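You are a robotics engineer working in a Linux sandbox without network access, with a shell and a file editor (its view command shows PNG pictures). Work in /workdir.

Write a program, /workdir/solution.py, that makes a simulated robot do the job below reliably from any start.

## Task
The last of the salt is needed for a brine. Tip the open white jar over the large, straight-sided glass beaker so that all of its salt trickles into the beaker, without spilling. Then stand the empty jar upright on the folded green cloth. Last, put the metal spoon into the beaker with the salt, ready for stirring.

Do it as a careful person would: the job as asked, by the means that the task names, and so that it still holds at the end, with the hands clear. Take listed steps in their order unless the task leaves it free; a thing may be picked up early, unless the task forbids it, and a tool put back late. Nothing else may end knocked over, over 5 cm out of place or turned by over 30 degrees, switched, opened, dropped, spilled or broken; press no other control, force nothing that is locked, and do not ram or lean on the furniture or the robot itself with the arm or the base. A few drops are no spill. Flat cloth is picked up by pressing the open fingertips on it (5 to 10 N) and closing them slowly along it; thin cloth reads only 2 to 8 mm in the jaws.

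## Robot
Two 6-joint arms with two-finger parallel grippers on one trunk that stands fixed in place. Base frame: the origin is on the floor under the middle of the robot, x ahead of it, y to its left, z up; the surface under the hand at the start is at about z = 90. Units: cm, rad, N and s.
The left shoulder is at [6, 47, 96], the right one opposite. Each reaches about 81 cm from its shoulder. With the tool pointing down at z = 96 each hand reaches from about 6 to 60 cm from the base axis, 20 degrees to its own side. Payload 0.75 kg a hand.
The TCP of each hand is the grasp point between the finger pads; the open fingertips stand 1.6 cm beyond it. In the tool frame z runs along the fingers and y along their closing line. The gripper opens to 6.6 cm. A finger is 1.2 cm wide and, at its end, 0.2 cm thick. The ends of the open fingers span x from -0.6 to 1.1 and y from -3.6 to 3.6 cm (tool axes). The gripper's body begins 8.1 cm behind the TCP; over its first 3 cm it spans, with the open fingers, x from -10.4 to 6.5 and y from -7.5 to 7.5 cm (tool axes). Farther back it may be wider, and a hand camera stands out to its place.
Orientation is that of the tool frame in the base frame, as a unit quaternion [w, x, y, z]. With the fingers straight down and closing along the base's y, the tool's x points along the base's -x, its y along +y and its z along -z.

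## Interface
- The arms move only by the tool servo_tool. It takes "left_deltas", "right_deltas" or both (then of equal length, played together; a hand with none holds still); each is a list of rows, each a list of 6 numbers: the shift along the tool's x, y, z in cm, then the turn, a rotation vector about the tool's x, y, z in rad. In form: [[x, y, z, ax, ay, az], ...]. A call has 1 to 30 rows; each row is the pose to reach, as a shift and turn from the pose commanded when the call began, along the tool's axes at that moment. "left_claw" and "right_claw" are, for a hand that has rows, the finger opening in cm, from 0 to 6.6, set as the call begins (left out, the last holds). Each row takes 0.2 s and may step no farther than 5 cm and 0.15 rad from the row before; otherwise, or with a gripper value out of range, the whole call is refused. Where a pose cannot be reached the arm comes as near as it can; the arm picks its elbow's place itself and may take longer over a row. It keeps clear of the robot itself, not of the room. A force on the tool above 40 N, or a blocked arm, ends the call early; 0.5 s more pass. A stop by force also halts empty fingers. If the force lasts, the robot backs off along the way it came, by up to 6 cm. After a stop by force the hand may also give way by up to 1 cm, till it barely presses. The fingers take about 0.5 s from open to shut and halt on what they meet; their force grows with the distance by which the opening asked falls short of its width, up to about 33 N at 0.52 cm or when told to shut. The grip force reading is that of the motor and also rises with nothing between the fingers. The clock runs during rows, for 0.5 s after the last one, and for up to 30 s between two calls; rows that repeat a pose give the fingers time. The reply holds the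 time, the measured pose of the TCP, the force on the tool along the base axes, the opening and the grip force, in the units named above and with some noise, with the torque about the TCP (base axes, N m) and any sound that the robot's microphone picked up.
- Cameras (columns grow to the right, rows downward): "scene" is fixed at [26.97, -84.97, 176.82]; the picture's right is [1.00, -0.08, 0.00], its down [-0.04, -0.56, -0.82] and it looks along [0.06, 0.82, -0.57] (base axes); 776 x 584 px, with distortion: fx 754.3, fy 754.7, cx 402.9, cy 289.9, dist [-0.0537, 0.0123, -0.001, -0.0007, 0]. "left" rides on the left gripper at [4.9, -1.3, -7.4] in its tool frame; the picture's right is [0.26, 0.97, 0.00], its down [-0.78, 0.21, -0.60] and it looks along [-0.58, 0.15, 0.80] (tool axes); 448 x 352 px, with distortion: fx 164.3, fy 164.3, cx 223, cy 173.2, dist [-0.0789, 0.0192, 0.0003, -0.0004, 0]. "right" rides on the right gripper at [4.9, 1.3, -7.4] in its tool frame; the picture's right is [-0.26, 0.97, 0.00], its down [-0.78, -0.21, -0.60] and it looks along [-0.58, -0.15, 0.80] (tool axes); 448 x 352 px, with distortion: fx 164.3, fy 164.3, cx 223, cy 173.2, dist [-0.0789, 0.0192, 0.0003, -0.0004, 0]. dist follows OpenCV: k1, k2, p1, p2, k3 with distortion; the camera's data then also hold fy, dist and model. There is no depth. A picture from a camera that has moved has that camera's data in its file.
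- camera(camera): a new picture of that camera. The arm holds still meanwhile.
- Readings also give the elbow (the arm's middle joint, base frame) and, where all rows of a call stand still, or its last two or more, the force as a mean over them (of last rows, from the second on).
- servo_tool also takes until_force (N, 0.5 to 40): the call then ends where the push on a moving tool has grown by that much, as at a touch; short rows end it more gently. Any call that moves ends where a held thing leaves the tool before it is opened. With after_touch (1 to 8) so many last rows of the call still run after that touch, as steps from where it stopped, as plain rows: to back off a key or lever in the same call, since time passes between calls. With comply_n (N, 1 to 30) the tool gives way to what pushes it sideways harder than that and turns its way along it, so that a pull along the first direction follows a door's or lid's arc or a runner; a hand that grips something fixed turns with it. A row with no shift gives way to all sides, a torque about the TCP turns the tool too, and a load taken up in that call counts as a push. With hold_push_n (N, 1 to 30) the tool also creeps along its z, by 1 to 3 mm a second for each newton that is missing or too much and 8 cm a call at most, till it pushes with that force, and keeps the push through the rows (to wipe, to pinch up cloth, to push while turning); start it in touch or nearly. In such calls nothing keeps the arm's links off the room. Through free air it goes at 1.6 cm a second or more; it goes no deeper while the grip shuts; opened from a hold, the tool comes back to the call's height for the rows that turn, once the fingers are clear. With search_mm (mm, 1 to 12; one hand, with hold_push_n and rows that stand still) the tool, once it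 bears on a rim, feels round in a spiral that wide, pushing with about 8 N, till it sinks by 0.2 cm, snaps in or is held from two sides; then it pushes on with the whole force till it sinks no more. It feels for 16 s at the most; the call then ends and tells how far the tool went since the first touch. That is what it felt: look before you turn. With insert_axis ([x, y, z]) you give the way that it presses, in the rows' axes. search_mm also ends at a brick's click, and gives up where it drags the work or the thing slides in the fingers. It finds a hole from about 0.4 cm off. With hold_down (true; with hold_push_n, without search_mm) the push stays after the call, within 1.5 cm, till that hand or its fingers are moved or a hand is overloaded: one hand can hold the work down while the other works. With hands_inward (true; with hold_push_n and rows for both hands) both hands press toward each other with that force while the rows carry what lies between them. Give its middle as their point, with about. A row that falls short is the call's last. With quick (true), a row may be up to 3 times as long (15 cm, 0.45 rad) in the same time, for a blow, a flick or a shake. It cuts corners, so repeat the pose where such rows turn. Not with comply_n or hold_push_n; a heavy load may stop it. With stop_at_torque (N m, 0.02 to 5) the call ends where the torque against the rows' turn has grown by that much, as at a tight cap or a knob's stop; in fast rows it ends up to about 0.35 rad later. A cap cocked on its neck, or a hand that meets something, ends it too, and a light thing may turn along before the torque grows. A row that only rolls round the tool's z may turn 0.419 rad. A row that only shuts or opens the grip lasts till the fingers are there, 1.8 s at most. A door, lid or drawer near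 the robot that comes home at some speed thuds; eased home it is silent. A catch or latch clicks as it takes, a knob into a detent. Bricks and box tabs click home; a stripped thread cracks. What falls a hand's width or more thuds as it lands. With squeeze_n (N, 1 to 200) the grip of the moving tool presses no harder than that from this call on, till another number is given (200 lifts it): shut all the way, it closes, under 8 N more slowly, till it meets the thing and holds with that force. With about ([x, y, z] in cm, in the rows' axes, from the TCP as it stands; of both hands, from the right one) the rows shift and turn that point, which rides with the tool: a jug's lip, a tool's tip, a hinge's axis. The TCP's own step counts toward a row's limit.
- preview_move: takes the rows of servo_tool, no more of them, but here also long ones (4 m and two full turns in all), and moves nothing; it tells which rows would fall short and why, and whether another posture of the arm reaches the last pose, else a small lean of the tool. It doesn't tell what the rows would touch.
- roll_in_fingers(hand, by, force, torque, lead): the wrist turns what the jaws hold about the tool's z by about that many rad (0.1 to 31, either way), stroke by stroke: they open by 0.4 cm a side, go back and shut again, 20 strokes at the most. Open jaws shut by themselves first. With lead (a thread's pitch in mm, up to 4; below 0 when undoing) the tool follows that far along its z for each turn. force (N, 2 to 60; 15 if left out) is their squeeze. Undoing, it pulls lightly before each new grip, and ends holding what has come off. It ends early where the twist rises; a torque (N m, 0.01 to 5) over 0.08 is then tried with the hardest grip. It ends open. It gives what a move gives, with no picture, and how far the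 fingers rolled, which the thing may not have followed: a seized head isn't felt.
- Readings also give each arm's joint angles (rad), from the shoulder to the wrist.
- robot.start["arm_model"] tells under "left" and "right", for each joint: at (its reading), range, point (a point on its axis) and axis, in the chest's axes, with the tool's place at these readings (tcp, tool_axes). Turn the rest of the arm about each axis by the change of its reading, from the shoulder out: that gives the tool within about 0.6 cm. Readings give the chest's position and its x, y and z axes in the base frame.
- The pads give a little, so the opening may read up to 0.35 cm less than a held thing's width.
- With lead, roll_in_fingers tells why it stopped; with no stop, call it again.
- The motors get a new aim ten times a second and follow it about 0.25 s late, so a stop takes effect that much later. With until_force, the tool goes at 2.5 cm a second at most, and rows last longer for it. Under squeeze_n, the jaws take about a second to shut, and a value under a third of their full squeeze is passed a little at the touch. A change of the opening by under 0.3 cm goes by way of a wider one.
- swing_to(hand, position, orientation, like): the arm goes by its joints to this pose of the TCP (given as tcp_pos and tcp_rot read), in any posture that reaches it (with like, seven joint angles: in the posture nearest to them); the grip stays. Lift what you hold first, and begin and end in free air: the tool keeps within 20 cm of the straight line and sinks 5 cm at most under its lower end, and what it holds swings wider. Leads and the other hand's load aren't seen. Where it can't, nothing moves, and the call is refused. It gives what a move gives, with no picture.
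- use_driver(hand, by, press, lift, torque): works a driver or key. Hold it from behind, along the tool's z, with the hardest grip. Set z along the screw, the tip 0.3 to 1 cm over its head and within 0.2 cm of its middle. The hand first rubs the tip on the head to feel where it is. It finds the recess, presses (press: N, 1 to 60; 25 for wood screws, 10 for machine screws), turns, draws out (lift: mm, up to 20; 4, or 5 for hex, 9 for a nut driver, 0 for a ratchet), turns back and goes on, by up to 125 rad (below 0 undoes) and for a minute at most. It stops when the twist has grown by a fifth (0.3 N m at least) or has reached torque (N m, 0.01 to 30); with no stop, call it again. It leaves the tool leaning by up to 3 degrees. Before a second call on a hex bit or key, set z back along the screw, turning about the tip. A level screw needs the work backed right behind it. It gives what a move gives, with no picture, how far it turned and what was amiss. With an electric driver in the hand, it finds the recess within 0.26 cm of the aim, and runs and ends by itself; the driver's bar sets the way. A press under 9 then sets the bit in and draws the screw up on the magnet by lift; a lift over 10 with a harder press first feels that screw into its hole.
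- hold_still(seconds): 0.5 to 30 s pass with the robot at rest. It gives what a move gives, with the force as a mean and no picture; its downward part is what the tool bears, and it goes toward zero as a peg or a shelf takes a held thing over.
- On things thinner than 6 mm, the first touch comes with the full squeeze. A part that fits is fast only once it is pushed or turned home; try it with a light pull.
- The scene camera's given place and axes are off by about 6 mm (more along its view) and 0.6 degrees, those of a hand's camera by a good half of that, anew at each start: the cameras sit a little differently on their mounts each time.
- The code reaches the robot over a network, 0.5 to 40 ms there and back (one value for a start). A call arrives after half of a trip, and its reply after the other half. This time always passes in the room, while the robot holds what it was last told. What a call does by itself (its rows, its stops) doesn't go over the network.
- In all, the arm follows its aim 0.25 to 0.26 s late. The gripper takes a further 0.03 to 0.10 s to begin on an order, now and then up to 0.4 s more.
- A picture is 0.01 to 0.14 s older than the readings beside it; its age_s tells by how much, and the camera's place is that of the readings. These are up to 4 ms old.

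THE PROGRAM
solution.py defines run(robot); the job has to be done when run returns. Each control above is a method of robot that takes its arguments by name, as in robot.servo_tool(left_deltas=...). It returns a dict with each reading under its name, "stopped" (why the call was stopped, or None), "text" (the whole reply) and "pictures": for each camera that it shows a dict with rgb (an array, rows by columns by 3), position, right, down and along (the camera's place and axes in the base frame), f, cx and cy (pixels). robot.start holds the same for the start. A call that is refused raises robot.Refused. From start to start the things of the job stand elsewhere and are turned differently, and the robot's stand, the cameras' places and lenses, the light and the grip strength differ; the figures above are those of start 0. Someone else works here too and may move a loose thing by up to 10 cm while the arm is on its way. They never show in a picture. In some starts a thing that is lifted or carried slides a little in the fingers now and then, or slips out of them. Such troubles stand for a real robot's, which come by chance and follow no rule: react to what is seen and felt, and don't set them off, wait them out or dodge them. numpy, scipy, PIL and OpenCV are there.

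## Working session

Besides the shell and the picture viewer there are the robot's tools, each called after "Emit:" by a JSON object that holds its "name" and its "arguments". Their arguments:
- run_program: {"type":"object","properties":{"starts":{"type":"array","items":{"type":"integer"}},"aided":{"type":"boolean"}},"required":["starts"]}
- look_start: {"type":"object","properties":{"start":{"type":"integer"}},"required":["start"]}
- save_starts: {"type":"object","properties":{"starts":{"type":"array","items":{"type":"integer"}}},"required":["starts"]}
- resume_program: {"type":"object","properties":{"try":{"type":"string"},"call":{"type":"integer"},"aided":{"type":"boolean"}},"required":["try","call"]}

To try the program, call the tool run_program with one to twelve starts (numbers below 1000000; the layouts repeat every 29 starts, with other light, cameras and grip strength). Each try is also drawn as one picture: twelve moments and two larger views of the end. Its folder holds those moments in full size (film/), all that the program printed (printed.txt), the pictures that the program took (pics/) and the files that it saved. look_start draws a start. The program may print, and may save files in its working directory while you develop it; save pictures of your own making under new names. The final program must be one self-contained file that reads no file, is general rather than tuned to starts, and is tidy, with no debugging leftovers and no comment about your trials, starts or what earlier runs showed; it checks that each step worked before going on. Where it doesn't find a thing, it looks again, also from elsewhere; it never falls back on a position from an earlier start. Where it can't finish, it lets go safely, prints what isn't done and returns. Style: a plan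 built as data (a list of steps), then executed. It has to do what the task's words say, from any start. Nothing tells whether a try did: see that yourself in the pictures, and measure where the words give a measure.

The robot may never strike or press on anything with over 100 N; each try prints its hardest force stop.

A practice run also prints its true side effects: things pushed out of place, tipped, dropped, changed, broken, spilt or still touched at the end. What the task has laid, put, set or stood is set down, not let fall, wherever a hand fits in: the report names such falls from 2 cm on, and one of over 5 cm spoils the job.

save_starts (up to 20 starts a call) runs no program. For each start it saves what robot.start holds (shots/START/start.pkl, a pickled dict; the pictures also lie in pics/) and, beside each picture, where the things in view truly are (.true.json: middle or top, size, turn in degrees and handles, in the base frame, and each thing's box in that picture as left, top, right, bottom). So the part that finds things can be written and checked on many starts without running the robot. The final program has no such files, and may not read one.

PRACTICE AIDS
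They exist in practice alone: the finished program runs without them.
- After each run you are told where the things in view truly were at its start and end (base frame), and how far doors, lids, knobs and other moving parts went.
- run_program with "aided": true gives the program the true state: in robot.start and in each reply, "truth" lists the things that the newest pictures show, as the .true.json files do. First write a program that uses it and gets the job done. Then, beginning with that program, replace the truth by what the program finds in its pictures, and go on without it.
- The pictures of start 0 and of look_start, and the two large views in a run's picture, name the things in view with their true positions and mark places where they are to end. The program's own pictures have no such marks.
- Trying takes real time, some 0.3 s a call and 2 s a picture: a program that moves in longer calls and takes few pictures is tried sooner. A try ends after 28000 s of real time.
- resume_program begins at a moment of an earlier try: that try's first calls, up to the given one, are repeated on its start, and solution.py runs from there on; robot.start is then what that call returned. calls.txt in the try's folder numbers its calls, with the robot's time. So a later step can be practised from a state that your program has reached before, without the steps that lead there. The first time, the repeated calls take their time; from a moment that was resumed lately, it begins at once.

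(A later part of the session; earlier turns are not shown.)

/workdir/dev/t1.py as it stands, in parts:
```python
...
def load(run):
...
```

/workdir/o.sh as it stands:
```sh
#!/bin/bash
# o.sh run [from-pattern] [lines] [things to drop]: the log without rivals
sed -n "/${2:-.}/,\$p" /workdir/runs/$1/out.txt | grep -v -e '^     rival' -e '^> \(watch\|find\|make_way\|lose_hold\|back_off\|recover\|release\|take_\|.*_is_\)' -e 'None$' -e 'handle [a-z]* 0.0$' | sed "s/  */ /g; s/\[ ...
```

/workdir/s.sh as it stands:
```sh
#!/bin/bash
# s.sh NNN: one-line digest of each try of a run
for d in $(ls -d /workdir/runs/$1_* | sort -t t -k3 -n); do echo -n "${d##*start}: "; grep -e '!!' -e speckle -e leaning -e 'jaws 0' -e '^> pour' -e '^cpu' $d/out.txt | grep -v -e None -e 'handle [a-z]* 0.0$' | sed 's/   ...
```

```bash
cd /workdir; cp -r src /tmp/src_028; ./s.sh 028 | cut -c1-250; cat > /tmp/t3.py <<'E'
import pickle,glob,numpy as np
rows=[]
for run in sorted(glob.glob('runs/02[0125678]_*')):
    try: log=pickle.load(open(run+'/log.pkl','rb'))
    except Exception: continue
    n=0; ev=[]
    for k,(c,a,r) in enumerate(log):
        if isinstance(r,str): continue
        for s in ('left','right'):
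            if a.get(s+'_claw')==0:
                t0=r['time_s']; w=r[s+'_width']; f=r[s+'_finger_force']; p0=np.array(r[s+'_tcp_pos']); side=s; n+=1
                ev.append(f'{w:.2f}/{f:.0f}')
        if r.get('stopped') and 'left the tool' in r['stopped']:
            d=np.array(r[side+'_tcp_pos'])-p0
            ev.append(f"SLIP(dt {r['time_s']-t0:.1f} row {r['stopped'].split()[3]}/{len(a.get(side+'_deltas',[]))} dz {d[2]:.1f} dxy {np.hypot(*d[:2]):.1f})")
    if any('SLIP' in e for e in ev): print(run[5:],' '.join(ev))
    rows.append(ev)
print(len(rows))
E
python3 /tmp/t3.py
```

```text
155: w5.99 P sps7.7 spl0.92 w0.67 hh0.69 cpu35 
156: w6.12 !stop 8 (right hand): the held thing left the tool w6.03 P !arm has no clear way to tip the jar over the beak w5.96 P spl9.21 w5.98 spl1.2 w0.14 hh0.62 cpu66 
157: w6.0 P spl6.01 nw !jar moved w5.9 !stop 9 (left hand): the held thing left the tool; w5.91 spl0.95 w0.16 hh0.54 cpu69 
158: w5.91 P sps9.98 spl1.04 w0.48 w0.57 !stop 9 (right hand): the held thing left the tool !right arm did not get there: it fell short w0.47 w0.65 !spoon has shifted in the fingers hh0.66 cpu67 
159: w6.08 !stop 8 (left hand): the held thing left the tool; w6.03 P sps7.17 spl1.09 w0.56 w0.69 !stop 9 (right hand): the held thing left the tool w0.7 hh0.76 cpu60 
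160: w6.14 P sps5.19 spl1.01 w0.0 !jaws shut to 0.0 cm, which doesn't fit the spoon !left hand has no room to draw back w0.66 !spoon has shifted in the fingers hh0.6 cpu46 
161: w6.14 P sps10.43 w6.0 spl1.02 w0.38 w0.66 hh0.63 cpu47 
162: w6.15 P sps6.71 spl0.77 w0.7 hh0.66 cpu36 
163: w5.94 P sps11.94 spl0.9 w0.67 hh0.67 cpu35 
164: w6.01 !stop 8 (left hand): the held thing left the tool; w5.91 P sps7.41 spl0.99 w0.68 hh0.63 cpu39 
165: w6.03 P spl7.68 w6.1 spl0.9 w0.7 hh0.79 cpu36 
166: w5.95 P sps8.71 spl0.91 w0.54 !spoon or the beaker moved w0.48 w0.64 hh0.63 cpu61 
020_start14 6.03/31 SLIP(dt 6.3 row 13/22 dz 9.5 dxy 17.9) 5.99/31 0.49/32 0.69/31
020_start15 6.12/31 SLIP(dt 2.9 row 8/8 dz 3.4 dxy 0.2) 6.13/31 5.90/31 0.68/31
020_start22 6.03/33 0.66/33 SLIP(dt 5.8 row 11/18 dz 10.9 dxy 2.6) 0.67/33
020_start23 6.05/33 0.57/32 SLIP(dt 2.5 row 9/9 dz 4.0 dxy 0.1) 0.34/33 0.68/32
020_start28 5.93/32 SLIP(dt 2.6 row 8/8 dz 3.5 dxy 0.1) 5.94/33 0.63/33 0.67/33 SLIP(dt 5.7 row 9/20 dz 17.7 dxy 4.2) 0.62/33
020_start39 5.99/21 0.67/21 0.68/21 SLIP(dt 6.0 row 11/17 dz 11.5 dxy 4.6) 0.69/21
021_start101 6.04/33 0.57/33 SLIP(dt 10.3 row 11/28 dz 5.6 dxy 3.2) 0.50/33 SLIP(dt 8.9 row 8/25 dz 7.4 dxy 0.5) 0.19/33 0.61/33 SLIP(dt 2.8 row 9/9 dz 4.0 dxy 0.1) 0.65/33
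021_start102 6.15/29 0.69/29 SLIP(dt 5.6 row 9/21 dz 8.1 dxy 12.1) 0.66/29
021_start103 6.13/23 6.06/23 SLIP(dt 5.7 row 11/30 dz 7.9 dxy 14.0) 5.97/23 0.45/23 0.68/23
021_start107 6.14/26 SLIP(dt 6.6 row 4/13 dz 16.5 dxy 7.7) 5.92/27 0.65/27 SLIP(dt 5.7 row 9/28 dz 8.5 dxy 2.2) 0.56/27 SLIP(dt 2.6 row 9/9 dz 4.0 dxy 0.1) 0.44/27 0.70/26
022_start112 6.11/22 0.72/22 SLIP(dt 2.4 row 9/9 dz 4.1 dxy 0.1) 0.70/22
022_start115 6.04/33 SLIP(dt 46.1 row 13/19 dz 10.1 dxy 17.0)
022_start117 6.11/31 0.55/31 SLIP(dt 10.8 row 16/16 dz 6.7 dxy 2.5) 0.44/31 SLIP(dt 11.4 row 19/19 dz 5.0 dxy 12.2) 0.63/31 SLIP(dt 5.5 row 9/17 dz 10.1 dxy 4.9) 0.68/32
022_start118 6.11/28 0.02/20 0.67/28 SLIP(dt 2.4 row 9/9 dz 3.9 dxy 0.0) 0.57/28 0.69/28
022_start123 6.17/21 0.51/21 0.72/21 SLIP(dt 2.2 row 9/9 dz 4.1 dxy 0.1) 0.67/22
025_start127 6.14/33 6.08/33 6.06/33 SLIP(dt 21.4 row 13/13 dz 7.8 dxy 31.0)
025_start132 6.17/22 6.08/22 6.09/22 5.99/22 6.03/22 SLIP(dt 6.2 row 8/17 dz 13.2 dxy 2.8)
025_start133 6.14/29 6.01/27 SLIP(dt 2.2 row 8/8 dz 3.5 dxy 0.1) 5.91/28
026_start139 6.05/32 0.68/33 6.02/34 SLIP(dt 2.5 row 8/8 dz 3.4 dxy 0.2) 5.90/33
026_start142 6.03/33 SLIP(dt 6.2 row 13/21 dz 14.0 dxy 15.5) 6.06/33 0.67/33
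026_start144 6.04/33 0.69/33 SLIP(dt 6.4 row 13/18 dz 12.0 dxy 2.1) 0.66/33
027_start136 5.94/33 SLIP(dt 2.6 row 8/8 dz 3.4 dxy 0.2) 6.13/33 0.67/33 SLIP(dt 7.4 row 16/16 dz 14.5 dxy 6.2) 0.50/33 0.63/34
027_start148 6.05/30 SLIP(dt 5.4 row 4/4 dz 7.9 dxy 4.6) 6.15/30 0.47/30 0.38/30 0.66/30
027_start149 6.14/26 SLIP(dt 5.8 row 11/16 dz 13.4 dxy 4.3) 5.95/26 0.66/26
028_start156 6.12/33 SLIP(dt 2.6 row 8/8 dz 3.4 dxy 0.3) 6.03/33 5.96/33 5.98/33 0.14/33
028_start157 6.00/26 5.90/26 SLIP(dt 5.3 row 9/28 dz 7.6 dxy 11.8) 5.91/26 0.16/26
028_start158 5.91/34 0.48/33 0.57/33 SLIP(dt 2.8 row 9/9 dz 3.9 dxy 0.0) 0.47/33 0.65/33
028_start159 6.08/24 SLIP(dt 2.1 row 8/8 dz 3.7 dxy 0.1) 6.03/24 0.56/25 0.69/25 SLIP(dt 2.8 row 9/9 dz 4.0 dxy 0.2) 0.70/25
028_start164 6.01/33 SLIP(dt 2.6 row 8/8 dz 3.6 dxy 0.2) 5.91/33 0.68/33
84
```

```bash
cd /workdir && Q=1 ./o.sh 028_start158 'held thing left' 12 JB; echo; ./o.sh 028_start156 'style' 60 B | grep -v '^ [lr] ' | head -32; echo;  Q=1 ./o.sh 028_start160 'pick_up_spoon' 34 J
```

```text
!! the right arm did not get there: stopped in row 9 (right hand): the held thing left the tool; the commanded pose is now the measured one
 jaws 2.8 2.8 0.1
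 r 226.2 [43.7 -17.7 99.2] q [0.65 0.64 0.86 0.03 1.89 -0.48]
!! the right arm did not get there: it fell short
> pick_up_spoon
 look #146 slr 1.5s | S30 [42.2 -19.1 90.7] l0.43 r0.65 
 l 236.0 [29.5 12.7 106.5] q [-0.73 -0.25 2.14 -1.04 0.61 1.31]
 jaws 2.8 2.8 0.0
 r 241.8 [42.6 -18.6 96.8] q [0.65 0.57 1.06 0.02 1.76 -0.51]
 look #153 slr 0.8s | S30 [42.3 -19.1 90.7] l0.45 r0.68 
 r 244.7 [42.8 -18.6 93.1] q [0.65 0.6 1.14 0.02 1.65 -0.5]
 r 246.4 [42.8 -18.5 92.3] q [0.65 0.6 1.16 0.02 1.63 -0.5]

 style right 2.2 [-1. 0.52 0.]
> hold_jar right
> pick_up_jar right
 look #21 slr 0.6s | J20 [36.7 -7.4 94.1] s1.06 r0.98 
 look #23 r 0.3s | J20 [36.8 -7.5 94.1] r0.96 
 look #25 r 0.3s | J20 [36.8 -7.5 94.1] r0.95 
 look #27 r 0.3s | J20 [36.8 -7.6 94.1] r0.86 
> grip right jar 
 jaws 0 6.12 33.4
!! the right arm did not get there: stopped in row 8 (right hand): the held thing left the tool; the commanded pose is now the measured one
 jaws 6.6 6.62 0.0
> hold_jar left
 look #36 slr 4.2s | J24 [37.3 -7.9 94.2] s0.96 
> pick_up_jar left
 look #43 slr 0.8s | J26 [37. -7.8 94.] s1.06 l0.80 r0.96 
 look #46 l 0.4s | J28 [36.8 -7.1 93.9] l0.75 
 look #48 l 1.6s | J30 [36.7 -7.1 93.9] l0.78 
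> grip left jar 
 jaws 0 6.03 33.2
 look #53 slr 0.9s | J [36.7 -7.1 97.] held [-0.36 0. 1.03] [-0.99 -0.01 -0.14] w6.03 
> pour
!! the arm has no clear way to tip the jar over the beaker
 style right 2.1 [-1. 0.52 0.]
> hold_jar right
 look #56 slr 0.9s | J [36.7 -7.1 97.] held [-0.36 0. 1.03] [-0.99 -0.01 -0.14] w6.03 
> put_jar_aside right
 look #59 slr 4.7s | J [36.7 -7.1 97.] held [-0.36 0. 1.03] [-0.99 -0.01 -0.14] w6.03 
 look #63 slr 4.6s | J [36.7 -7.1 97.1] held [-0.36 0. 1.03] [-0.99 -0.01 -0.14] w6.02 | S32 [40.1 -27.2 90.7] s0.45 r0.53 
 look #67 slr 1.6s | J [36.7 -7.2 97.2] held [-0.39 0. 1.02] [-0.99 -0.01 -0.15] w6.02 | S32 [40.1 -27.2 90.7] 
 look #71 slr 1.7s | J [36.7 -7.1 97.3] held [-0.36 0. 1.06] [-0.99 -0.01 -0.14] w6.02 | S32 [40.1 -27.3 90.7] 
 look #75 slr 1.4s | J [36.7 -7.2 97.3] held [-0.38 0. 1.02] [-0.99 -0.01 -0.15] w6.02 | S32 [40.1 -27.3 90.7] s0.54 
 look #79 slr 1.6s | J [36.7 -7.2 97.3] held [-0.41 0. 1.05] [-0.99 -0.01 -0.15] w6.02 | S32 [40.2 -27. 90.7] s0.51 r0.46 

> pick_up_spoon
 look #83 slr 5.3s | B22 [54.9 5.6 95.6] s0.61 r0.63 
 r 129.5 [33.2 -19. 112.7] q [0.8 -0.11 1.51 0. 1.39 -0.]
 look #87 slr 5.4s | B22 [54.8 5.6 95.6] s0.54 r0.58 | S26 [37.8 -12.6 90.7] s0.58 r0.50 
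 r 137.1 [31.8 -18.9 106.2] q [0.83 -0.25 1.92 0. 0.95 -0.]
 look #91 slr 0.9s | B22 [54.8 5.6 95.6] s0.61 r0.53 | S26 [37.7 -12.5 90.7] r0.60 
 r 140.3 [36.4 -13.7 106.9] q [0.83 0.26 1.2 -0. 1.59 0.]
 look #95 slr 0.7s | B22 [54.8 5.6 95.6] s0.60 r0.65 | S26 [37.8 -12.3 90.7] s0.62 r0.56 
 r 143.9 [37.9 -16.8 110.3] q [0.69 0.22 1.15 0.14 1.66 -0.9]
 look #99 slr 1.4s | B22 [54.8 5.7 95.6] | S26 [37.8 -12.3 90.7] s0.60 r0.50 
 r 150.8 [37.4 -13.2 120.9] q [0.82 -0.01 1.22 -0. 1.26 0.]
 jaws 2.8 2.8 0.0
 l 158.6 [36.3 -9. 97.2] q [-1.06 0.69 0.91 -0.07 1.02 0.15]
 look #105 slr 0.8s | B22 [54.8 5.7 95.6] s0.59 r0.44 | S26 [37.8 -12.2 90.7] s0.68 l0.57 
 l 161.5 [36.5 -8.9 93.3] q [-1.05 0.71 1. -0.1 0.92 0.21]
 l 163.4 [36.5 -8.9 92.3] q [-1.05 0.72 1.01 -0.11 0.89 0.21]
 l 164.9 [36.5 -8.9 91.8] q [-1.05 0.72 1.03 -0.11 0.87 0.21]
 l 166.4 [36.5 -9. 92.] q [-1.05 0.72 1.02 -0.11 0.88 0.21]
 l 168.0 [36.5 -8.9 91.8] q [-1.05 0.72 1.03 -0.11 0.87 0.21]
 l 169.5 [36.6 -9. 91.7] q [-1.05 0.72 1.04 -0.11 0.86 0.21]
 l 171.0 [36.6 -9. 91.7] q [-1.05 0.72 1.04 -0.11 0.85 0.21]
 l 172.5 [36.5 -8.9 91.7] q [-1.05 0.72 1.04 -0.11 0.86 0.21]
 look #115 sl 1.4s | B22 [54.8 5.6 95.6] s0.59 | S26 [37.8 -12.2 90.7] 
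 jaws 1.6 1.59 0.1
 l 176.9 [36.6 -9. 91.8] q [-1.05 0.73 1.03 -0.11 0.87 0.21]
> grip left spoon 
 jaws 0 0.0 17.0
!! the jaws shut to 0.0 cm, which doesn't fit the spoon
 l 179.9 [36.5 -9. 92.] q [-1.05 0.73 1.02 -0.1 0.88 0.21]
 jaws 2.8 2.81 0.2
 l 183.3 [35.9 -7.4 94.9] q [-1.04 0.63 1.1 -0.11 0.9 0.22]
!! the left hand has no room to draw back
 jaws 6.6 6.6 0.0
> pick_up_spoon
```

```bash
cd /workdir && cat dev/sh.py; grep -n "camera" runs/028_start160/calls.txt | sed -n '52,66p' | cut -c1-80; Q=1 ./o.sh 028_start160 'no room to draw' 12 J; python3 dev/sh.py runs/028_start160 1.5 2 '[104,115,124,125]'
```

```text
import sys,pickle; sys.path.insert(0,'dev'); from viz import *
log=pickle.load(open(sys.argv[1]+'/log.pkl','rb')); S=float(sys.argv[2]); ims=[]
for k in eval(sys.argv[4]):
    n,a,r=log[k]
    if n!='camera': continue
    p=r['pictures'][a['camera']]; im=p['rgb']
    if a['camera']=='scene':
        prev=[x[2] for x in log[:k] if isinstance(x[2],dict) and 'left_tcp_pos' in x[2]][-1]; side=sys.argv[5] if len(sys.argv)>5 else 'left'
        u=proj(p,np.array(prev[side+'_tcp_pos'])-[0,0,4]); l,t=int(np.clip(u[0]-112,0,776-224)),int(np.clip(u[1]-88,0,584-176)); im=cv2.resize(im[t:t+176,l:l+224],None,fx=2,fy=2,interpolation=cv2.INTER_CUBIC)
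    im=cv2.resize(im,None,fx=S,fy=S,interpolation=cv2.INTER_CUBIC); cv2.putText(im,f'{k} {a["camera"]}',(4,im.shape[0]-6),0,.5,(255,255,0)); ims.append(im)
tile(ims,int(sys.argv[3]),'pics/v.png')
99:99 143.9 s camera
103:103 158.6 s camera
104:104 158.7 s camera
105:105 158.7 s camera
114:114 172.5 s camera
115:115 172.5 s camera
123:123 185.2 s camera
124:124 185.2 s camera
125:125 185.3 s camera
129:129 194.9 s camera
130:130 195.0 s camera
131:131 195.0 s camera
140:140 209.9 s camera
141:141 210.0 s camera
146:146 218.1 s camera
!! the left hand has no room to draw back
 jaws 6.6 6.6 0.0
> pick_up_spoon
 look #125 slr 1.8s | B22 [54.8 5.6 95.6] s0.61 r0.60 | S28 [44.7 -7.3 90.7] s0.56 l0.78 r0.57 
 r 191.5 [42.9 -17. 120.7] q [0.55 0.1 1.09 0.32 1.38 -0.5]
 jaws 2.8 2.79 0.0
 l 194.9 [42.9 -4.1 97.] q [-0.93 0.66 0.97 -0.05 0.99 0.11]
 look #131 slr 2.1s | B22 [54.8 5.6 95.6] r0.58 | S28 [44.7 -7.2 90.7] l0.48 r0.50 
 l 199.2 [42.4 -4.3 93.2] q [-0.96 0.68 1.07 0.03 0.88 -0.06]
 l 200.9 [42.6 -4.2 92.1] q [-0.96 0.68 1.09 0.03 0.85 -0.05]
 l 202.4 [42.5 -4.6 92.2] q [-0.96 0.69 1.08 0.03 0.85 -0.06]
 l 203.9 [42.4 -4.3 92.] q [-0.96 0.69 1.09 0.03 0.84 -0.06]
```

View /workdir/pics/v.png

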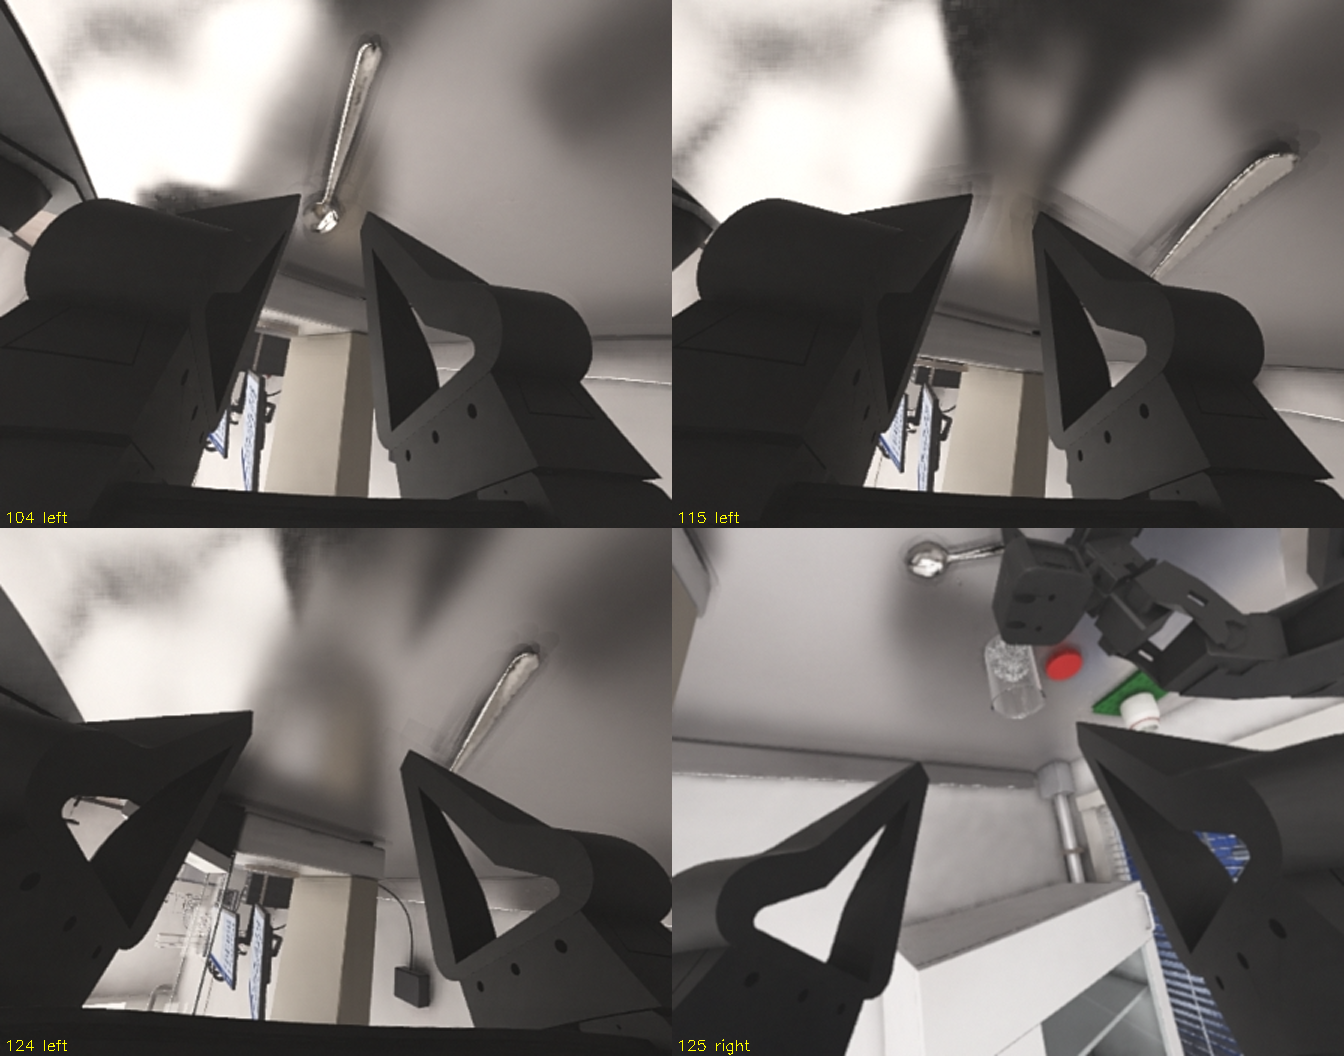

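```bash
cd /workdir && ls && wc -l src/*.py && cat src/7_job.py
```

```text
b.sh
crop.py
d.sh
data
dev
m.sh
o.sh
pics
runs
s.sh
shots
solution.py
src
start0
t11.sh
tab.py
   180 src/1_geometry.py
   310 src/2_motion.py
   331 src/3_vision.py
   113 src/4_calibration.py
   387 src/5_things.py
   144 src/6_plans.py
   553 src/7_job.py
  2018 total


# ---------------------------------------------------------------- the job

# Where the left hand looks first: target, yaw and pitch in degrees, distance.
SURVEY = [((42, 28, 92), -5, 70, 36), ((44, 2, 94), -35, 55, 40), ((46, -14, 98), -65, 35, 40),
          ((45, -10, 96), -95, 48, 42)]
# Further ways to look at a place: change of yaw and pitch in degrees, distance.
SECOND_LOOKS = [(0, 60, 24), (0, 95, 22), (45, 70, 26), (-45, 50, 22)]
SEARCH_LOOKS = [(spot, 0, 70, 30) for spot in [(40, -12), (40, 8), (54, -6), (36, -24), (56, 18), (42, 36)]]
OPENINGS = {"jar": OPEN, "spoon": SPOON_OPENING}
GRIP_WIDTHS = {"jar": (5.4, 6.45), "spoon": (0.09, 0.87)}
# The pour halts for a look between these stages: first and last of TILTS, turn per row.
POUR_STAGES = [(0, 5, 0.1), (5, 10, 0.04), (10, 15, 0.03)]
REGRIP_COST = 12
GRAINY = 2.2
PLAIN_HANDLE, FAINT_HANDLE = 0.48, 0.3


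class Job:
    def __init__(self, robot):
        self.link = Link(robot)
        self.arms = self.left, self.right = Arm(self.link, "left"), Arm(self.link, "right")
        self.bench = Bench(self.link, {arm.side: arm for arm in self.arms})
        (_, self.jar, self.beaker, self.spoon), self.cloth = self.bench.things, self.bench.cloth
        self.tipped = self.dipped = False
        self.busy, self.attempts = None, np.zeros((2, len(GRIP_COSTS)))

    def other(self, arm):
        return self.right if arm is self.left else self.left

    def nearest_free_arm(self, place):
        """The right arm begins close to the balance, so it waits until that is found."""
        arms = self.arms if self.bench.balance.standing else [self.left]
        return min(arms, key=lambda arm: (len(arm.load), length(place - SHOULDER[arm.side])))

    def fixtures(self, arm, *without):
        """The obstacles for a hand that works down at the bench while the other one keeps away."""
        return self.bench.obstacles(arm, BENCH - 4, [self.other(arm), *without])

    # ---- looking

    def watch(self, arm, target, pitch, far, aside=0.0, keep_off=()):
        """Bring a hand's camera to where it sees the target; tells whether it could."""
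        target = np.array(target, float)
        there = [thing for thing in self.bench.things if thing.standing and length(level(thing.origin - target)) < 2]
        poses = viewpoints(target, bearing(target - SHOULDER[arm.side]) + aside * DEG, pitch * DEG, far,
                           self.bench.obstacles(arm, 0, there, known_only=True), self.link.robot.start["pictures"]["scene"]["position"])
        obstacles = self.bench.obstacles(arm)
        try:
            arm.begin(*poses, obstacles + list(keep_off), obstacles)
        except NoRoute:
            return False
        return True

    def look_until(self, settled, looks, wanted=(), doubt=0.8):
        """Look from here, then in each of the given ways, until a question is settled; tells whether it is."""
        def look():
            self.bench.look(wanted=wanted, doubt=doubt)
            return bool(settled())

        def move(place, aside, pitch, far):
            target = at_height(place, BENCH + 3)
            return self.watch(self.nearest_free_arm(target), target, pitch, far, aside)

        return look() or any(move(*way) and look() for way in looks)

    def find(self, thing, doubt=0.8):
        if not (thing.found or self.look_until(lambda: thing.found, search(thing), [thing], doubt)):
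            self.jar.fallen |= thing is self.jar
            raise Trouble(f"the {thing.name} is nowhere to be seen")

    def make_way(self, arm, postures, aside=0):
        """Have the other hand keep an eye on the beaker, clear of this arm's postures to come."""
        keep_off = [tube(self.beaker.origin + 25 * UP, -99, 15), *itertools.chain(*map(arm.as_obstacles, postures))]
        any(self.watch(self.other(arm), self.beaker.origin - 4 * UP, 42, far, aside, keep_off) for far in (30, 50))

    def check_over_beaker(self, thing, planned, postures):
        """Inspect a held thing, and see, if need be from elsewhere, that the beaker stands where it is expected."""
        self.inspect(thing)
        for aside in (50, -50):
            if not self.beaker.found:
                self.make_way(thing.holder, postures, aside)
                self.inspect(thing)
        if not self.beaker.found or length(self.beaker.origin - planned) > 1.5:
            raise Trouble(f"the beaker isn't seen under the {thing.name}")

    def survey(self):
        bench, wanted = self.bench, [self.bench.balance, self.jar, self.beaker]
        views = [] if any(thing.standing for thing in wanted) else bench.views
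        for target, yaw, pitch, far in SURVEY:
            if self.watch(self.left, target, pitch, far, yaw - bearing(target - SHOULDER["left"]) / DEG):
                views.append(bench.snap("left"))
        bench.look([], wanted, 1.5, views)
        for thing in wanted:
            if not thing.standing:
                self.find(thing, 1.5)
        self.watch(self.left, self.jar.origin - 2 * UP, 55, 20)
        self.watch(self.right, self.beaker.origin - 5 * UP, 65, 28, 30)
        bench.look(["left", "right"], doubt=1.5)
        self.find(self.beaker)
        if self.cloth.origin is None:
            self.find(self.cloth)

    def knows_bench(self):
        return all(thing.standing for thing in self.bench.things[:3]) and self.cloth.origin is not None

    # ---- holding

    def grip(self, arm, thing, origin, lift):
        """Shut the jaws on a thing that is between them, lift it and see how it sits."""
        arm.set_jaws(0)
        if not GRIP_WIDTHS[thing.name][0] < arm.width < GRIP_WIDTHS[thing.name][1]:
            raise Trouble(f"the jaws shut to {arm.width} cm, which doesn't fit the {thing.name}")
        tcp, axes = arm.pose
        thing.holder, thing.mark, thing.fallen = arm, None, False
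        thing.in_tool = thing.as_taken = (origin - tcp) @ axes * [1, 0, 1], axes.T @ thing.frame
        arm.load = load_balls(thing.kind, *thing.in_tool)
        arm.glide(tcp + lift * UP)
        self.inspect(thing)

    def inspect(self, thing):
        """Make sure that a thing is still in the fingers, and see how it sits and where the beaker is."""
        if slipped(thing):
            raise Trouble(f"the {thing.name} has slipped out of the fingers")
        self.bench.look(wanted=[self.beaker])

    def lose_hold(self, thing):
        tcp, axes = thing.holder.pose
        origin, frame = tcp + axes @ thing.in_tool[0], axes @ thing.in_tool[1]
        thing.height = thing.kind.height + CLOTH_HEIGHT * (length(level(origin - self.cloth.origin)) < CLOTH_HALF)
        thing.origin, thing.frame = at_height(origin, thing.height), turn(2, bearing(frame[:, 0]))
        thing.holder.load = np.zeros((0, 4))
        thing.holder, thing.seen = None, []
        self.dipped = thing is self.spoon and length(level(origin - self.beaker.origin)) < RIM_RADIUS

    def release(self, thing):
        self.lose_hold(thing)
        self.back_off()

    def back_off(self):
        """Open the hand that is at work, its fingertips off the bench, and draw it away."""
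        arm, thing = self.busy
        (tcp, axes), obstacles = arm.pose, self.bench.obstacles(arm, BENCH - 4, [thing])
        if tcp[2] < BENCH + 3:
            arm.glide(tcp + (0.15 + OPENINGS[thing.name] / 2 * abs(axes[2, 1])) * UP)
        arm.set_jaws(OPENINGS[thing.name])
        self.busy = None
        with contextlib.suppress(NoRoute):
            arm.withdraw(3, 0.3, obstacles)
            arm.withdraw(4.5, 2.5, obstacles)
        if thing is self.spoon and arm.room(arm.q, obstacles, hand_balls(OPEN)) > 2 * LEAST_ROOM:
            arm.set_jaws(OPEN)

    def free_places(self, thing, step, turns, ends):
        """Places on the bench with room for a held thing, which reaches to these ends, and what each costs."""
        choice = grid(*(np.arange(low, high, step) for low, high in WORK_AREA), np.arange(turns) * 2 * np.pi / turns)
        origins, frames = at_height(choice, BENCH), turn(2, choice[:, 2])
        taken = self.bench.footprints([*self.bench.things, *self.bench.patches])
        room = np.min([leeway(origins + end * frames[..., 0], taken) for end in ends], 0) - thing.kind.radius
        cost = 0.15 * length(level(origins - thing.origin)) + np.maximum(5 - room, 0)
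        return origins[room > 2.5], frames[room > 2.5], cost[room > 2.5]

    # ---- the jar

    def set_downs(self, spot):
        return from_all_sides(self.jar.holder, spot, partial(standing, spot, self.jar.in_tool),
                              [(0, 3)] + APPROACH[::-1])

    def best_pour(self, arm, in_tool):
        """The cost of the best way for an arm to pour, its style, the hand's heading and the joint path."""
        rim, aside = self.beaker.origin, np.arange(-90, 91, 5) * DEG
        yaws = bearing(rim - SHOULDER[arm.side]) + aside
        best = np.inf, None, None, []
        for style in grid([1, -1], np.array([30, 20, 10, 0]) * DEG, [0, 0.6, 1.2]):
            cost = 25 * (30 * DEG - style[1]) + 10 * style[2]
            if cost < best[0]:
                poses = turned_about(rim, yaws, *pouring(in_tool, *style))
                way = arm.best(*poses, cost + 2 * np.abs(aside), self.fixtures(arm, self.beaker, self.jar))
                if way.cost < best[0]:
                    best = way.cost, style, yaws[way.number], way.path
        return best

    def take_jar_to_pour(self):
        """The arm on the cloth's side pours, unless the other one can do it much better."""
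        def cost(arm):
            return self.best_pour(arm, JAR_IN_TOOL)[0] + REGRIP_COST * (arm is not self.cloth_side())
        self.hold_jar(min(self.arms, key=cost))

    def take_jar_to_stand(self):
        self.hold_jar(self.cloth_side())

    def cloth_side(self):
        return self.left if self.cloth.origin[1] > -5 else self.right

    def hold_jar(self, arm):
        """Get the jar firmly into this hand, by way of the bench if it is held otherwise or out of reach."""
        jar = self.jar
        if jar.holder:
            self.inspect(jar)
        else:
            self.find(jar)
            way = arm.best(*neck_grips(arm, jar.origin, jar.frame)[1], self.fixtures(arm, jar))
            self.pick_up_jar(arm if len(way.path) else self.other(arm))
        if jar.holder is not arm or not held_firmly(jar):
            self.put_jar_aside(arm)
            self.find(jar)
            self.pick_up_jar(arm)

    def pick_up_jar(self, arm):
        jar, top = self.jar, self.jar.origin
        yaws, poses = neck_grips(arm, top, jar.frame)
        self.make_way(arm, arm.best(*poses, self.fixtures(arm, jar)).path)
        if arm.width < OPEN - 0.1:
            arm.set_jaws(OPEN)
        yaw = yaws[arm.begin(*poses, self.bench.obstacles(arm, BENCH - 1, [jar]), self.bench.obstacles(arm))]
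        top = self.jar_before_hand(arm, top, ("scene", "left", "right"))
        self.busy = arm, jar
        for stage, slack in zip(APPROACH[1:], [(0.25, 0.1, 0.5), (0.2, 0.25, 0.3)]):
            for _ in range(5):
                arm.settle(arm.glide(*neck_grip(top, jar.frame, yaw, *stage)), 0.13)
                top = self.jar_before_hand(arm, top, [arm.side])
                tcp, axes = neck_grip(top, jar.frame, yaw, *stage)
                if np.all(np.abs((tcp - arm.pose[0]) @ axes) < slack):
                    break
            else:
                raise Trouble("the fingers don't line up with the jar's neck")
        if jar.frame[2, 2] < 0.5 and not self.tipped:
            print("The jar has fallen over with its salt in it; some may be spilt.")
        self.grip(arm, jar, top, 3.5)

    def jar_before_hand(self, arm, expected, cameras):
        """The jar's top as the hand that is to take it sees it."""
        jar, beaker = self.jar, self.beaker.origin
        self.bench.look(cameras, [jar])
        jar.seen = [seen for seen in jar.seen if seen.view.camera == arm.side]
        if not jar.seen or length(jar.seen[0].origin - expected) > 2:
            raise Trouble("the jar is no longer where it was")
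        if length(self.beaker.origin - beaker) > 2:
            raise Trouble("the beaker is no longer where it was")
        return jar.seen[0].origin

    def pour(self):
        arm, jar, beaker = self.jar.holder, self.jar, self.beaker
        self.find(beaker)
        planned = beaker.origin
        _, style, yaw, path = self.best_pour(arm, jar.in_tool)
        if not len(path):
            raise Trouble("the arm has no clear way to tip the jar over the beaker")
        if arm.room(path, self.other(arm).as_obstacles()).min() < AMPLE_ROOM:
            self.make_way(arm, path[::5])
        arm.travel(path[:1], self.bench.obstacles(arm), jar.in_tool[1][:, 2])
        self.check_over_beaker(jar, planned, path[::5])
        way_back = []
        try:
            for first, last, turn_pace in POUR_STAGES:
                if first:
                    self.inspect(jar)
                if not held_firmly(jar):
                    raise Trouble("the jar has slid in the fingers")
                if length(beaker.origin - planned) > 1.5:
                    raise Trouble("the beaker is no longer under the jar")
                poses = turned_about(beaker.origin, yaw, *pouring(jar.in_tool, *style))
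                path = arm.joint_path(*poses)[first:last + 1]
                arm.settle(path[0], 0.5)
                arm.follow(path[1:], 1.5, turn_pace)
                way_back = [*path[::-1], *way_back]
            self.link.call("hold_still", seconds=3)
            self.tipped = True
        finally:
            if way_back and not slipped(jar):
                arm.follow(way_back, 1.5)

    def salt_is_in_beaker(self):
        def heap_shows():
            floor = at_height(self.beaker.origin, BENCH + 1.5)
            return self.beaker.found and any((speckle(view, floor, 2) or 0) > GRAINY for view in self.bench.views)
        return self.tipped and self.look_until(heap_shows, around(self.beaker), [self.beaker])

    def set_jar_down(self, spot, under=None):
        """Stand the held jar on a spot of the bench, or of what is to lie under it and may be hidden by the arm."""
        arm, jar, bench = self.jar.holder, self.jar, self.bench
        yaws, poses = self.set_downs(spot)
        path = arm.best(*poses, self.fixtures(arm)).path
        if len(path) and arm.room(path, self.other(arm).as_obstacles()).min() < AMPLE_ROOM:
            self.make_way(arm, path)
        yaw = yaws[arm.begin(*poses, bench.obstacles(arm, BENCH - 4), bench.obstacles(arm),
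                             None if self.tipped else jar.in_tool[1][:, 2])]
        beaker = self.beaker.origin
        self.inspect(jar)
        if under and not under.found:
            self.look_until(lambda: under.found, around(under))
        if length(self.beaker.origin - beaker) > 2 or under and length(under.origin - spot) > 3.2:
            raise Trouble("the beaker or the cloth is no longer where it was")
        arm.touch_down(*standing(spot, jar.in_tool, yaw))
        self.release(jar)

    def put_jar_aside(self, taker):
        """Stand the jar on the nearest free place from which the taker can pick it up."""
        if not self.spoon.standing:
            with contextlib.suppress(Trouble):
                self.find(self.spoon)
        arm, best = self.jar.holder, (np.inf, None)
        spots, _, costs = self.free_places(self.jar, 3, 1, [0])
        for k in np.argsort(costs):
            if costs[k] < best[0] - 6:
                taking = neck_grips(taker, spots[k] + JAR_HEIGHT * UP, np.eye(3))[1]
                cost = (costs[k] + arm.best(*self.set_downs(spots[k])[1], self.fixtures(arm)).cost
                        + taker.best(*taking, self.fixtures(taker)).cost)
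                best = (cost, spots[k]) if cost < best[0] else best
        if best[1] is None:
            raise Trouble("there is no free place for the jar")
        self.set_jar_down(best[1])

    def stand_jar(self):
        arm, shifts = self.jar.holder, grid([0, -1.5, 1.5], [0, -1.5, 1.5], [0])
        shift = min(shifts, key=lambda shift: 3 * length(shift) + arm.best(
            *self.set_downs(self.cloth.origin + shift)[1], self.fixtures(arm)).cost)
        self.set_jar_down(self.cloth.origin + shift, self.cloth)

    def jar_is_on_cloth(self):
        if self.jar.holder or self.jar.fallen:
            return False
        self.find(self.jar)
        self.find(self.cloth)
        return length(level(self.jar.origin - self.cloth.origin)) < CLOTH_HALF - JAR_RADIUS + 0.5

    def jar_is_empty(self):
        """Look into the standing jar from above. Where no camera can, its time upside down has to do."""
        if not self.jar_is_on_cloth():
            return False
        arm, jar = self.cloth_side(), self.jar
        with contextlib.suppress(NoRoute):
            arm.begin(*overlooks(jar.origin), self.bench.obstacles(arm), self.bench.obstacles(arm))
            self.bench.look([arm.side], [jar])
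            view = self.bench.views[0]
            view.sight[:] = 300
            graininess = speckle(view, jar.seen[0].origin, 1.6) if jar.found else None
            if graininess is not None:
                return graininess < GRAINY
        print("No camera could see into the jar.")
        return self.jar_is_on_cloth()

    # ---- the spoon

    def dips(self, in_tool):
        """Runs of tool poses that lower a spoon, held so, into the beaker, and what each costs."""
        origins, frames, cost = spoon_dips(self.beaker.origin)
        return *tool_for(origins, frames, in_tool), cost

    def best_dip(self, arm, in_tool):
        return arm.best(*self.dips(in_tool), self.fixtures(arm), laden_hand(SPOON, in_tool))

    def grip_costs(self):
        """For each arm, what each grip on the spoon costs, with the way into the beaker and earlier attempts."""
        dips = np.minimum([[self.best_dip(arm, spoon_grip(number)).cost for number in range(len(DIP_GRIPS))]
                           for arm in self.arms], 3 * REGRIP_COST)
        others = np.full((2, len(OTHER_GRIPS)), dips.min() + REGRIP_COST + 2)
        return GRIP_COSTS + np.c_[dips, others] + 3 * self.attempts

    def take_spoon(self):
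        """Get the spoon into a hand that can put it in. If it lies badly for that, it is first laid down anew."""
        spoon = self.spoon
        if spoon.holder:
            self.inspect(spoon)
        else:
            self.pick_up_spoon()
        if not len(self.best_dip(spoon.holder, spoon.in_tool).path):
            self.lay_spoon_down()
            self.pick_up_spoon()

    def pick_up_spoon(self):
        spoon, hand = self.spoon, hand_balls(SPOON_OPENING)
        self.find(spoon)
        ways = [arm.best(*lying(spoon.origin, spoon.frame, SPOON_GRIPS), costs, self.fixtures(arm), hand)
                for arm, costs in zip(self.arms, self.grip_costs())]
        side = np.argmin([way.cost for way in ways])
        arm, way = self.arms[side], ways[side]
        if not len(way.path):
            raise Trouble("no arm can take the spoon as it lies")
        in_tool = spoon_grip(way.number)
        self.make_way(arm, [*way.path, *self.best_dip(arm, in_tool).path[::4]])
        arm.set_jaws(SPOON_OPENING)
        arm.travel(way.path[:1], self.bench.obstacles(arm))
        planned, beaker = spoon.origin, self.beaker.origin
        self.bench.look(wanted=[spoon])
        if not spoon.found or length(spoon.origin - planned) > 1.5 or length(self.beaker.origin - beaker) > 1.5:
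            raise Trouble("the spoon or the beaker is no longer where it was")
        self.busy = arm, spoon
        tcp, axes = tool_for(spoon.origin, spoon.frame, in_tool)
        arm.touch_down(tcp, axes, 0.33)
        touching = at_height(tcp, arm.pose[0][2] - 0.1)
        arm.glide(touching, axes, 0.5, press=True)
        self.bench.look(["scene", arm.side], [spoon])
        if length(tool_for(spoon.origin, spoon.frame, in_tool)[0] - tcp) > 1.2:
            raise Trouble("the spoon is no longer between the fingers")
        self.attempts[side] += (GRIP_CHOICES == GRIP_CHOICES[way.number]).mean(1) ** 2
        arm.set_jaws(1.6)
        arm.glide(touching - abs(axes[2, 1]) * UP, axes, 0.5, press=True)
        self.grip(arm, spoon, spoon.origin, 4)

    def lay_spoon_down(self):
        """Lay the held spoon on a free place, turned so that it can be taken well."""
        arm, spoon, hand = self.spoon.holder, self.spoon, hand_balls(SPOON_OPENING)
        origins, frames, cost = self.free_places(spoon, 5, 12, [-SPOON_HALF, 0, SPOON_HALF])
        retaking = np.full(len(cost), 5.0 * REGRIP_COST)
        for taker, prices in zip(self.arms, self.grip_costs()):
            for number in np.argsort(prices[:len(DIP_GRIPS)])[:4]:
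                poses = lying(origins, frames, spoon_grip(number))
                for way in taker.rate(*poses, np.full(len(cost), prices[number]), self.fixtures(taker), hand):
                    retaking[way.number] = min(retaking[way.number], way.cost)
        poses = *lying(origins, frames, spoon.as_taken), cost + retaking
        self.make_way(arm, arm.best(*poses, self.fixtures(arm), hand).path)
        number = arm.begin(*poses, self.bench.obstacles(arm, BENCH - 4), self.bench.obstacles(arm), balls=hand)
        self.inspect(spoon)
        arm.touch_down(*tool_for(origins[number], frames[number], spoon.as_taken))
        self.release(spoon)

    def dip_spoon(self):
        arm, spoon, beaker, bench = self.spoon.holder, self.spoon, self.beaker, self.bench
        self.find(beaker)
        number = arm.begin(*self.dips(spoon.in_tool), bench.obstacles(arm, BENCH - 4), bench.obstacles(arm),
                           balls=laden_hand(SPOON, spoon.in_tool))
        self.check_over_beaker(spoon, beaker.origin, [arm.q])
        tcp, axes, _ = self.dips(spoon.in_tool)
        path = arm.joint_path(tcp[number], axes[number])
        if (length(tcp[number, 0] - arm.pose[0]) > 2.5 or np.abs(path[0] - arm.q).max() > 0.4
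                or arm.room(path, bench.obstacles(arm, BENCH - 4), laden_hand(SPOON, spoon.in_tool)).min() < LEAST_ROOM / 2):
            raise Trouble("the spoon has shifted in the fingers")
        arm.follow(path[0])
        arm.settle(path[0], 0.25)
        arm.follow(path[1:], 0.9)
        self.inspect(spoon)
        bowl = spoon.origin + spoon.frame @ SPOON_BOWL[-1] - beaker.origin
        if length(level(bowl)) > RIM_RADIUS + 0.5 or bowl[2] > -BEAKER_HEIGHT / 2:
            arm.follow(path[::-1], 0.9)
            raise Trouble("the spoon's bowl has not gone into the beaker")
        self.release(spoon)
        self.watch(arm, beaker.origin - 3 * UP, 50, 24, (bearing(axes[number, 0, :, 2]) - arm.q[0]) / DEG)

    def spoon_is_in_beaker(self):
        """Steel can mirror itself out of sight, so a faint handle counts if the spoon is nowhere on the bench."""
        def handle_shows():
            plainness.append(leaning_handle(self.bench.views, self.beaker.origin))
            return plainness[-1] > PLAIN_HANDLE

        plainness = []
        if not self.dipped or self.spoon.holder:
            return False
        if self.look_until(handle_shows, around(self.beaker), [self.beaker]):
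            return True
        self.look_until(lambda: handle_shows() or self.spoon.found, search(self.spoon), [self.spoon])
        return max(plainness) > (PLAIN_HANDLE if self.spoon.found else FAINT_HANDLE)

    # ---- ending

    def clear_hands(self):
        for arm in self.arms:
            self.watch(arm, self.beaker.origin, 55, 36, keep_off=[tube(self.jar.origin + 12 * UP, -99, 14)])

    def hands_are_clear(self):
        things = [tube(thing.origin + 4 * UP, -99, 6) for thing in (self.jar, self.beaker) if thing.origin is not None]
        return len(things) < 2 or all(arm.room(arm.q, things) > 6 for arm in self.arms)

    def recover(self, trouble):
        """Get into a state from which a step can begin anew."""
        self.cloth.forget()
        for thing in self.bench.things:
            if thing.holder and slipped(thing):
                self.lose_hold(thing)
                thing.fallen = thing is self.jar
            thing.seen = []
        if self.busy and not len(self.busy[0].load):
            with contextlib.suppress(Trouble):
                self.back_off()
            self.busy = None
        for arm in self.arms:
            if isinstance(trouble, NoRoute) and not len(arm.load):
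                with contextlib.suppress(Trouble):
                    arm.travel([np.r_[arm.q[0], FOLDED]], self.bench.obstacles(arm))

    def carry_out(self, step):
        """Run a step's actions until its check holds; tells whether it does in the end."""
        for tries_left in range(step.tries, -1, -1):
            try:
                if step.check(self):
                    return True
                for action in step.actions if tries_left else ():
                    action(self)
            except (Trouble, ValueError) as trouble:
                print(f"To {step.goal}: {trouble}.")
                self.recover(trouble)
        return False

    def let_go(self):
        self.bench.searched_out = True
        if self.jar.holder:
            self.put_jar_aside(self.jar.holder)
        if self.spoon.holder:
            self.lay_spoon_down()

    def hands_are_empty(self):
        return not (self.jar.holder or self.spoon.holder)


def around(thing):
    return ((thing.origin, *look) for look in SECOND_LOOKS)


def search(thing):
    """Looks about a thing's last place, then all over the bench and about each place where it seems to be."""
    if thing.origin is not None:
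        yield from around(thing)
    for look in SEARCH_LOOKS:
        thing.forget()
        yield look
        if thing.seen:
            yield from around(thing)


def slipped(thing):
    return thing.holder.width < GRIP_WIDTHS[thing.name][0]


def held_firmly(jar):
    """Whether the fingertips still reach the middle of the neck, under the rim, with the jar not swung far."""
    top, frame = jar.in_tool[0], facing_frame(jar.in_tool[1][:, 2])
    depth, _, height = (FINGERTIP - top) @ frame
    return depth > 0.05 and height < -0.1 and abs(frame[2, 2] + np.sin(GRIP_PITCH)) < 0.3


Step = namedtuple("Step", "goal actions check tries")
PLAN = [
    Step("find the things on the bench", [Job.survey], Job.knows_bench, 2),
    Step("pour the salt into the beaker", [Job.take_jar_to_pour, Job.pour], Job.salt_is_in_beaker, 8),
    Step("stand the jar on the cloth", [Job.take_jar_to_stand, Job.stand_jar], Job.jar_is_on_cloth, 6),
    Step("leave no salt in the jar", [Job.take_jar_to_pour, Job.pour, Job.take_jar_to_stand, Job.stand_jar],
         Job.jar_is_empty, 5),
    Step("put the spoon into the beaker", [Job.take_spoon, Job.dip_spoon], Job.spoon_is_in_beaker, 8),
    Step("leave the jar on the cloth", [Job.take_jar_to_stand, Job.stand_jar], Job.jar_is_on_cloth, 4),
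    Step("take the hands away", [Job.clear_hands], Job.hands_are_clear, 2),
]
GIVE_UP = [Step("set down what is held", [Job.let_go], Job.hands_are_empty, 3), PLAN[-1]]


def run(robot):
    job = Job(robot)
    for number, step in enumerate(PLAN):
        if not job.carry_out(step):
            undone = PLAN[number:-1] + [last for last in GIVE_UP if not job.carry_out(last)]
            print("Not done: " + "; ".join(left.goal for left in undone or [step]) + ".")
            return
    print("Done: the salt and the spoon are in the beaker, and the jar stands on the cloth.")
```

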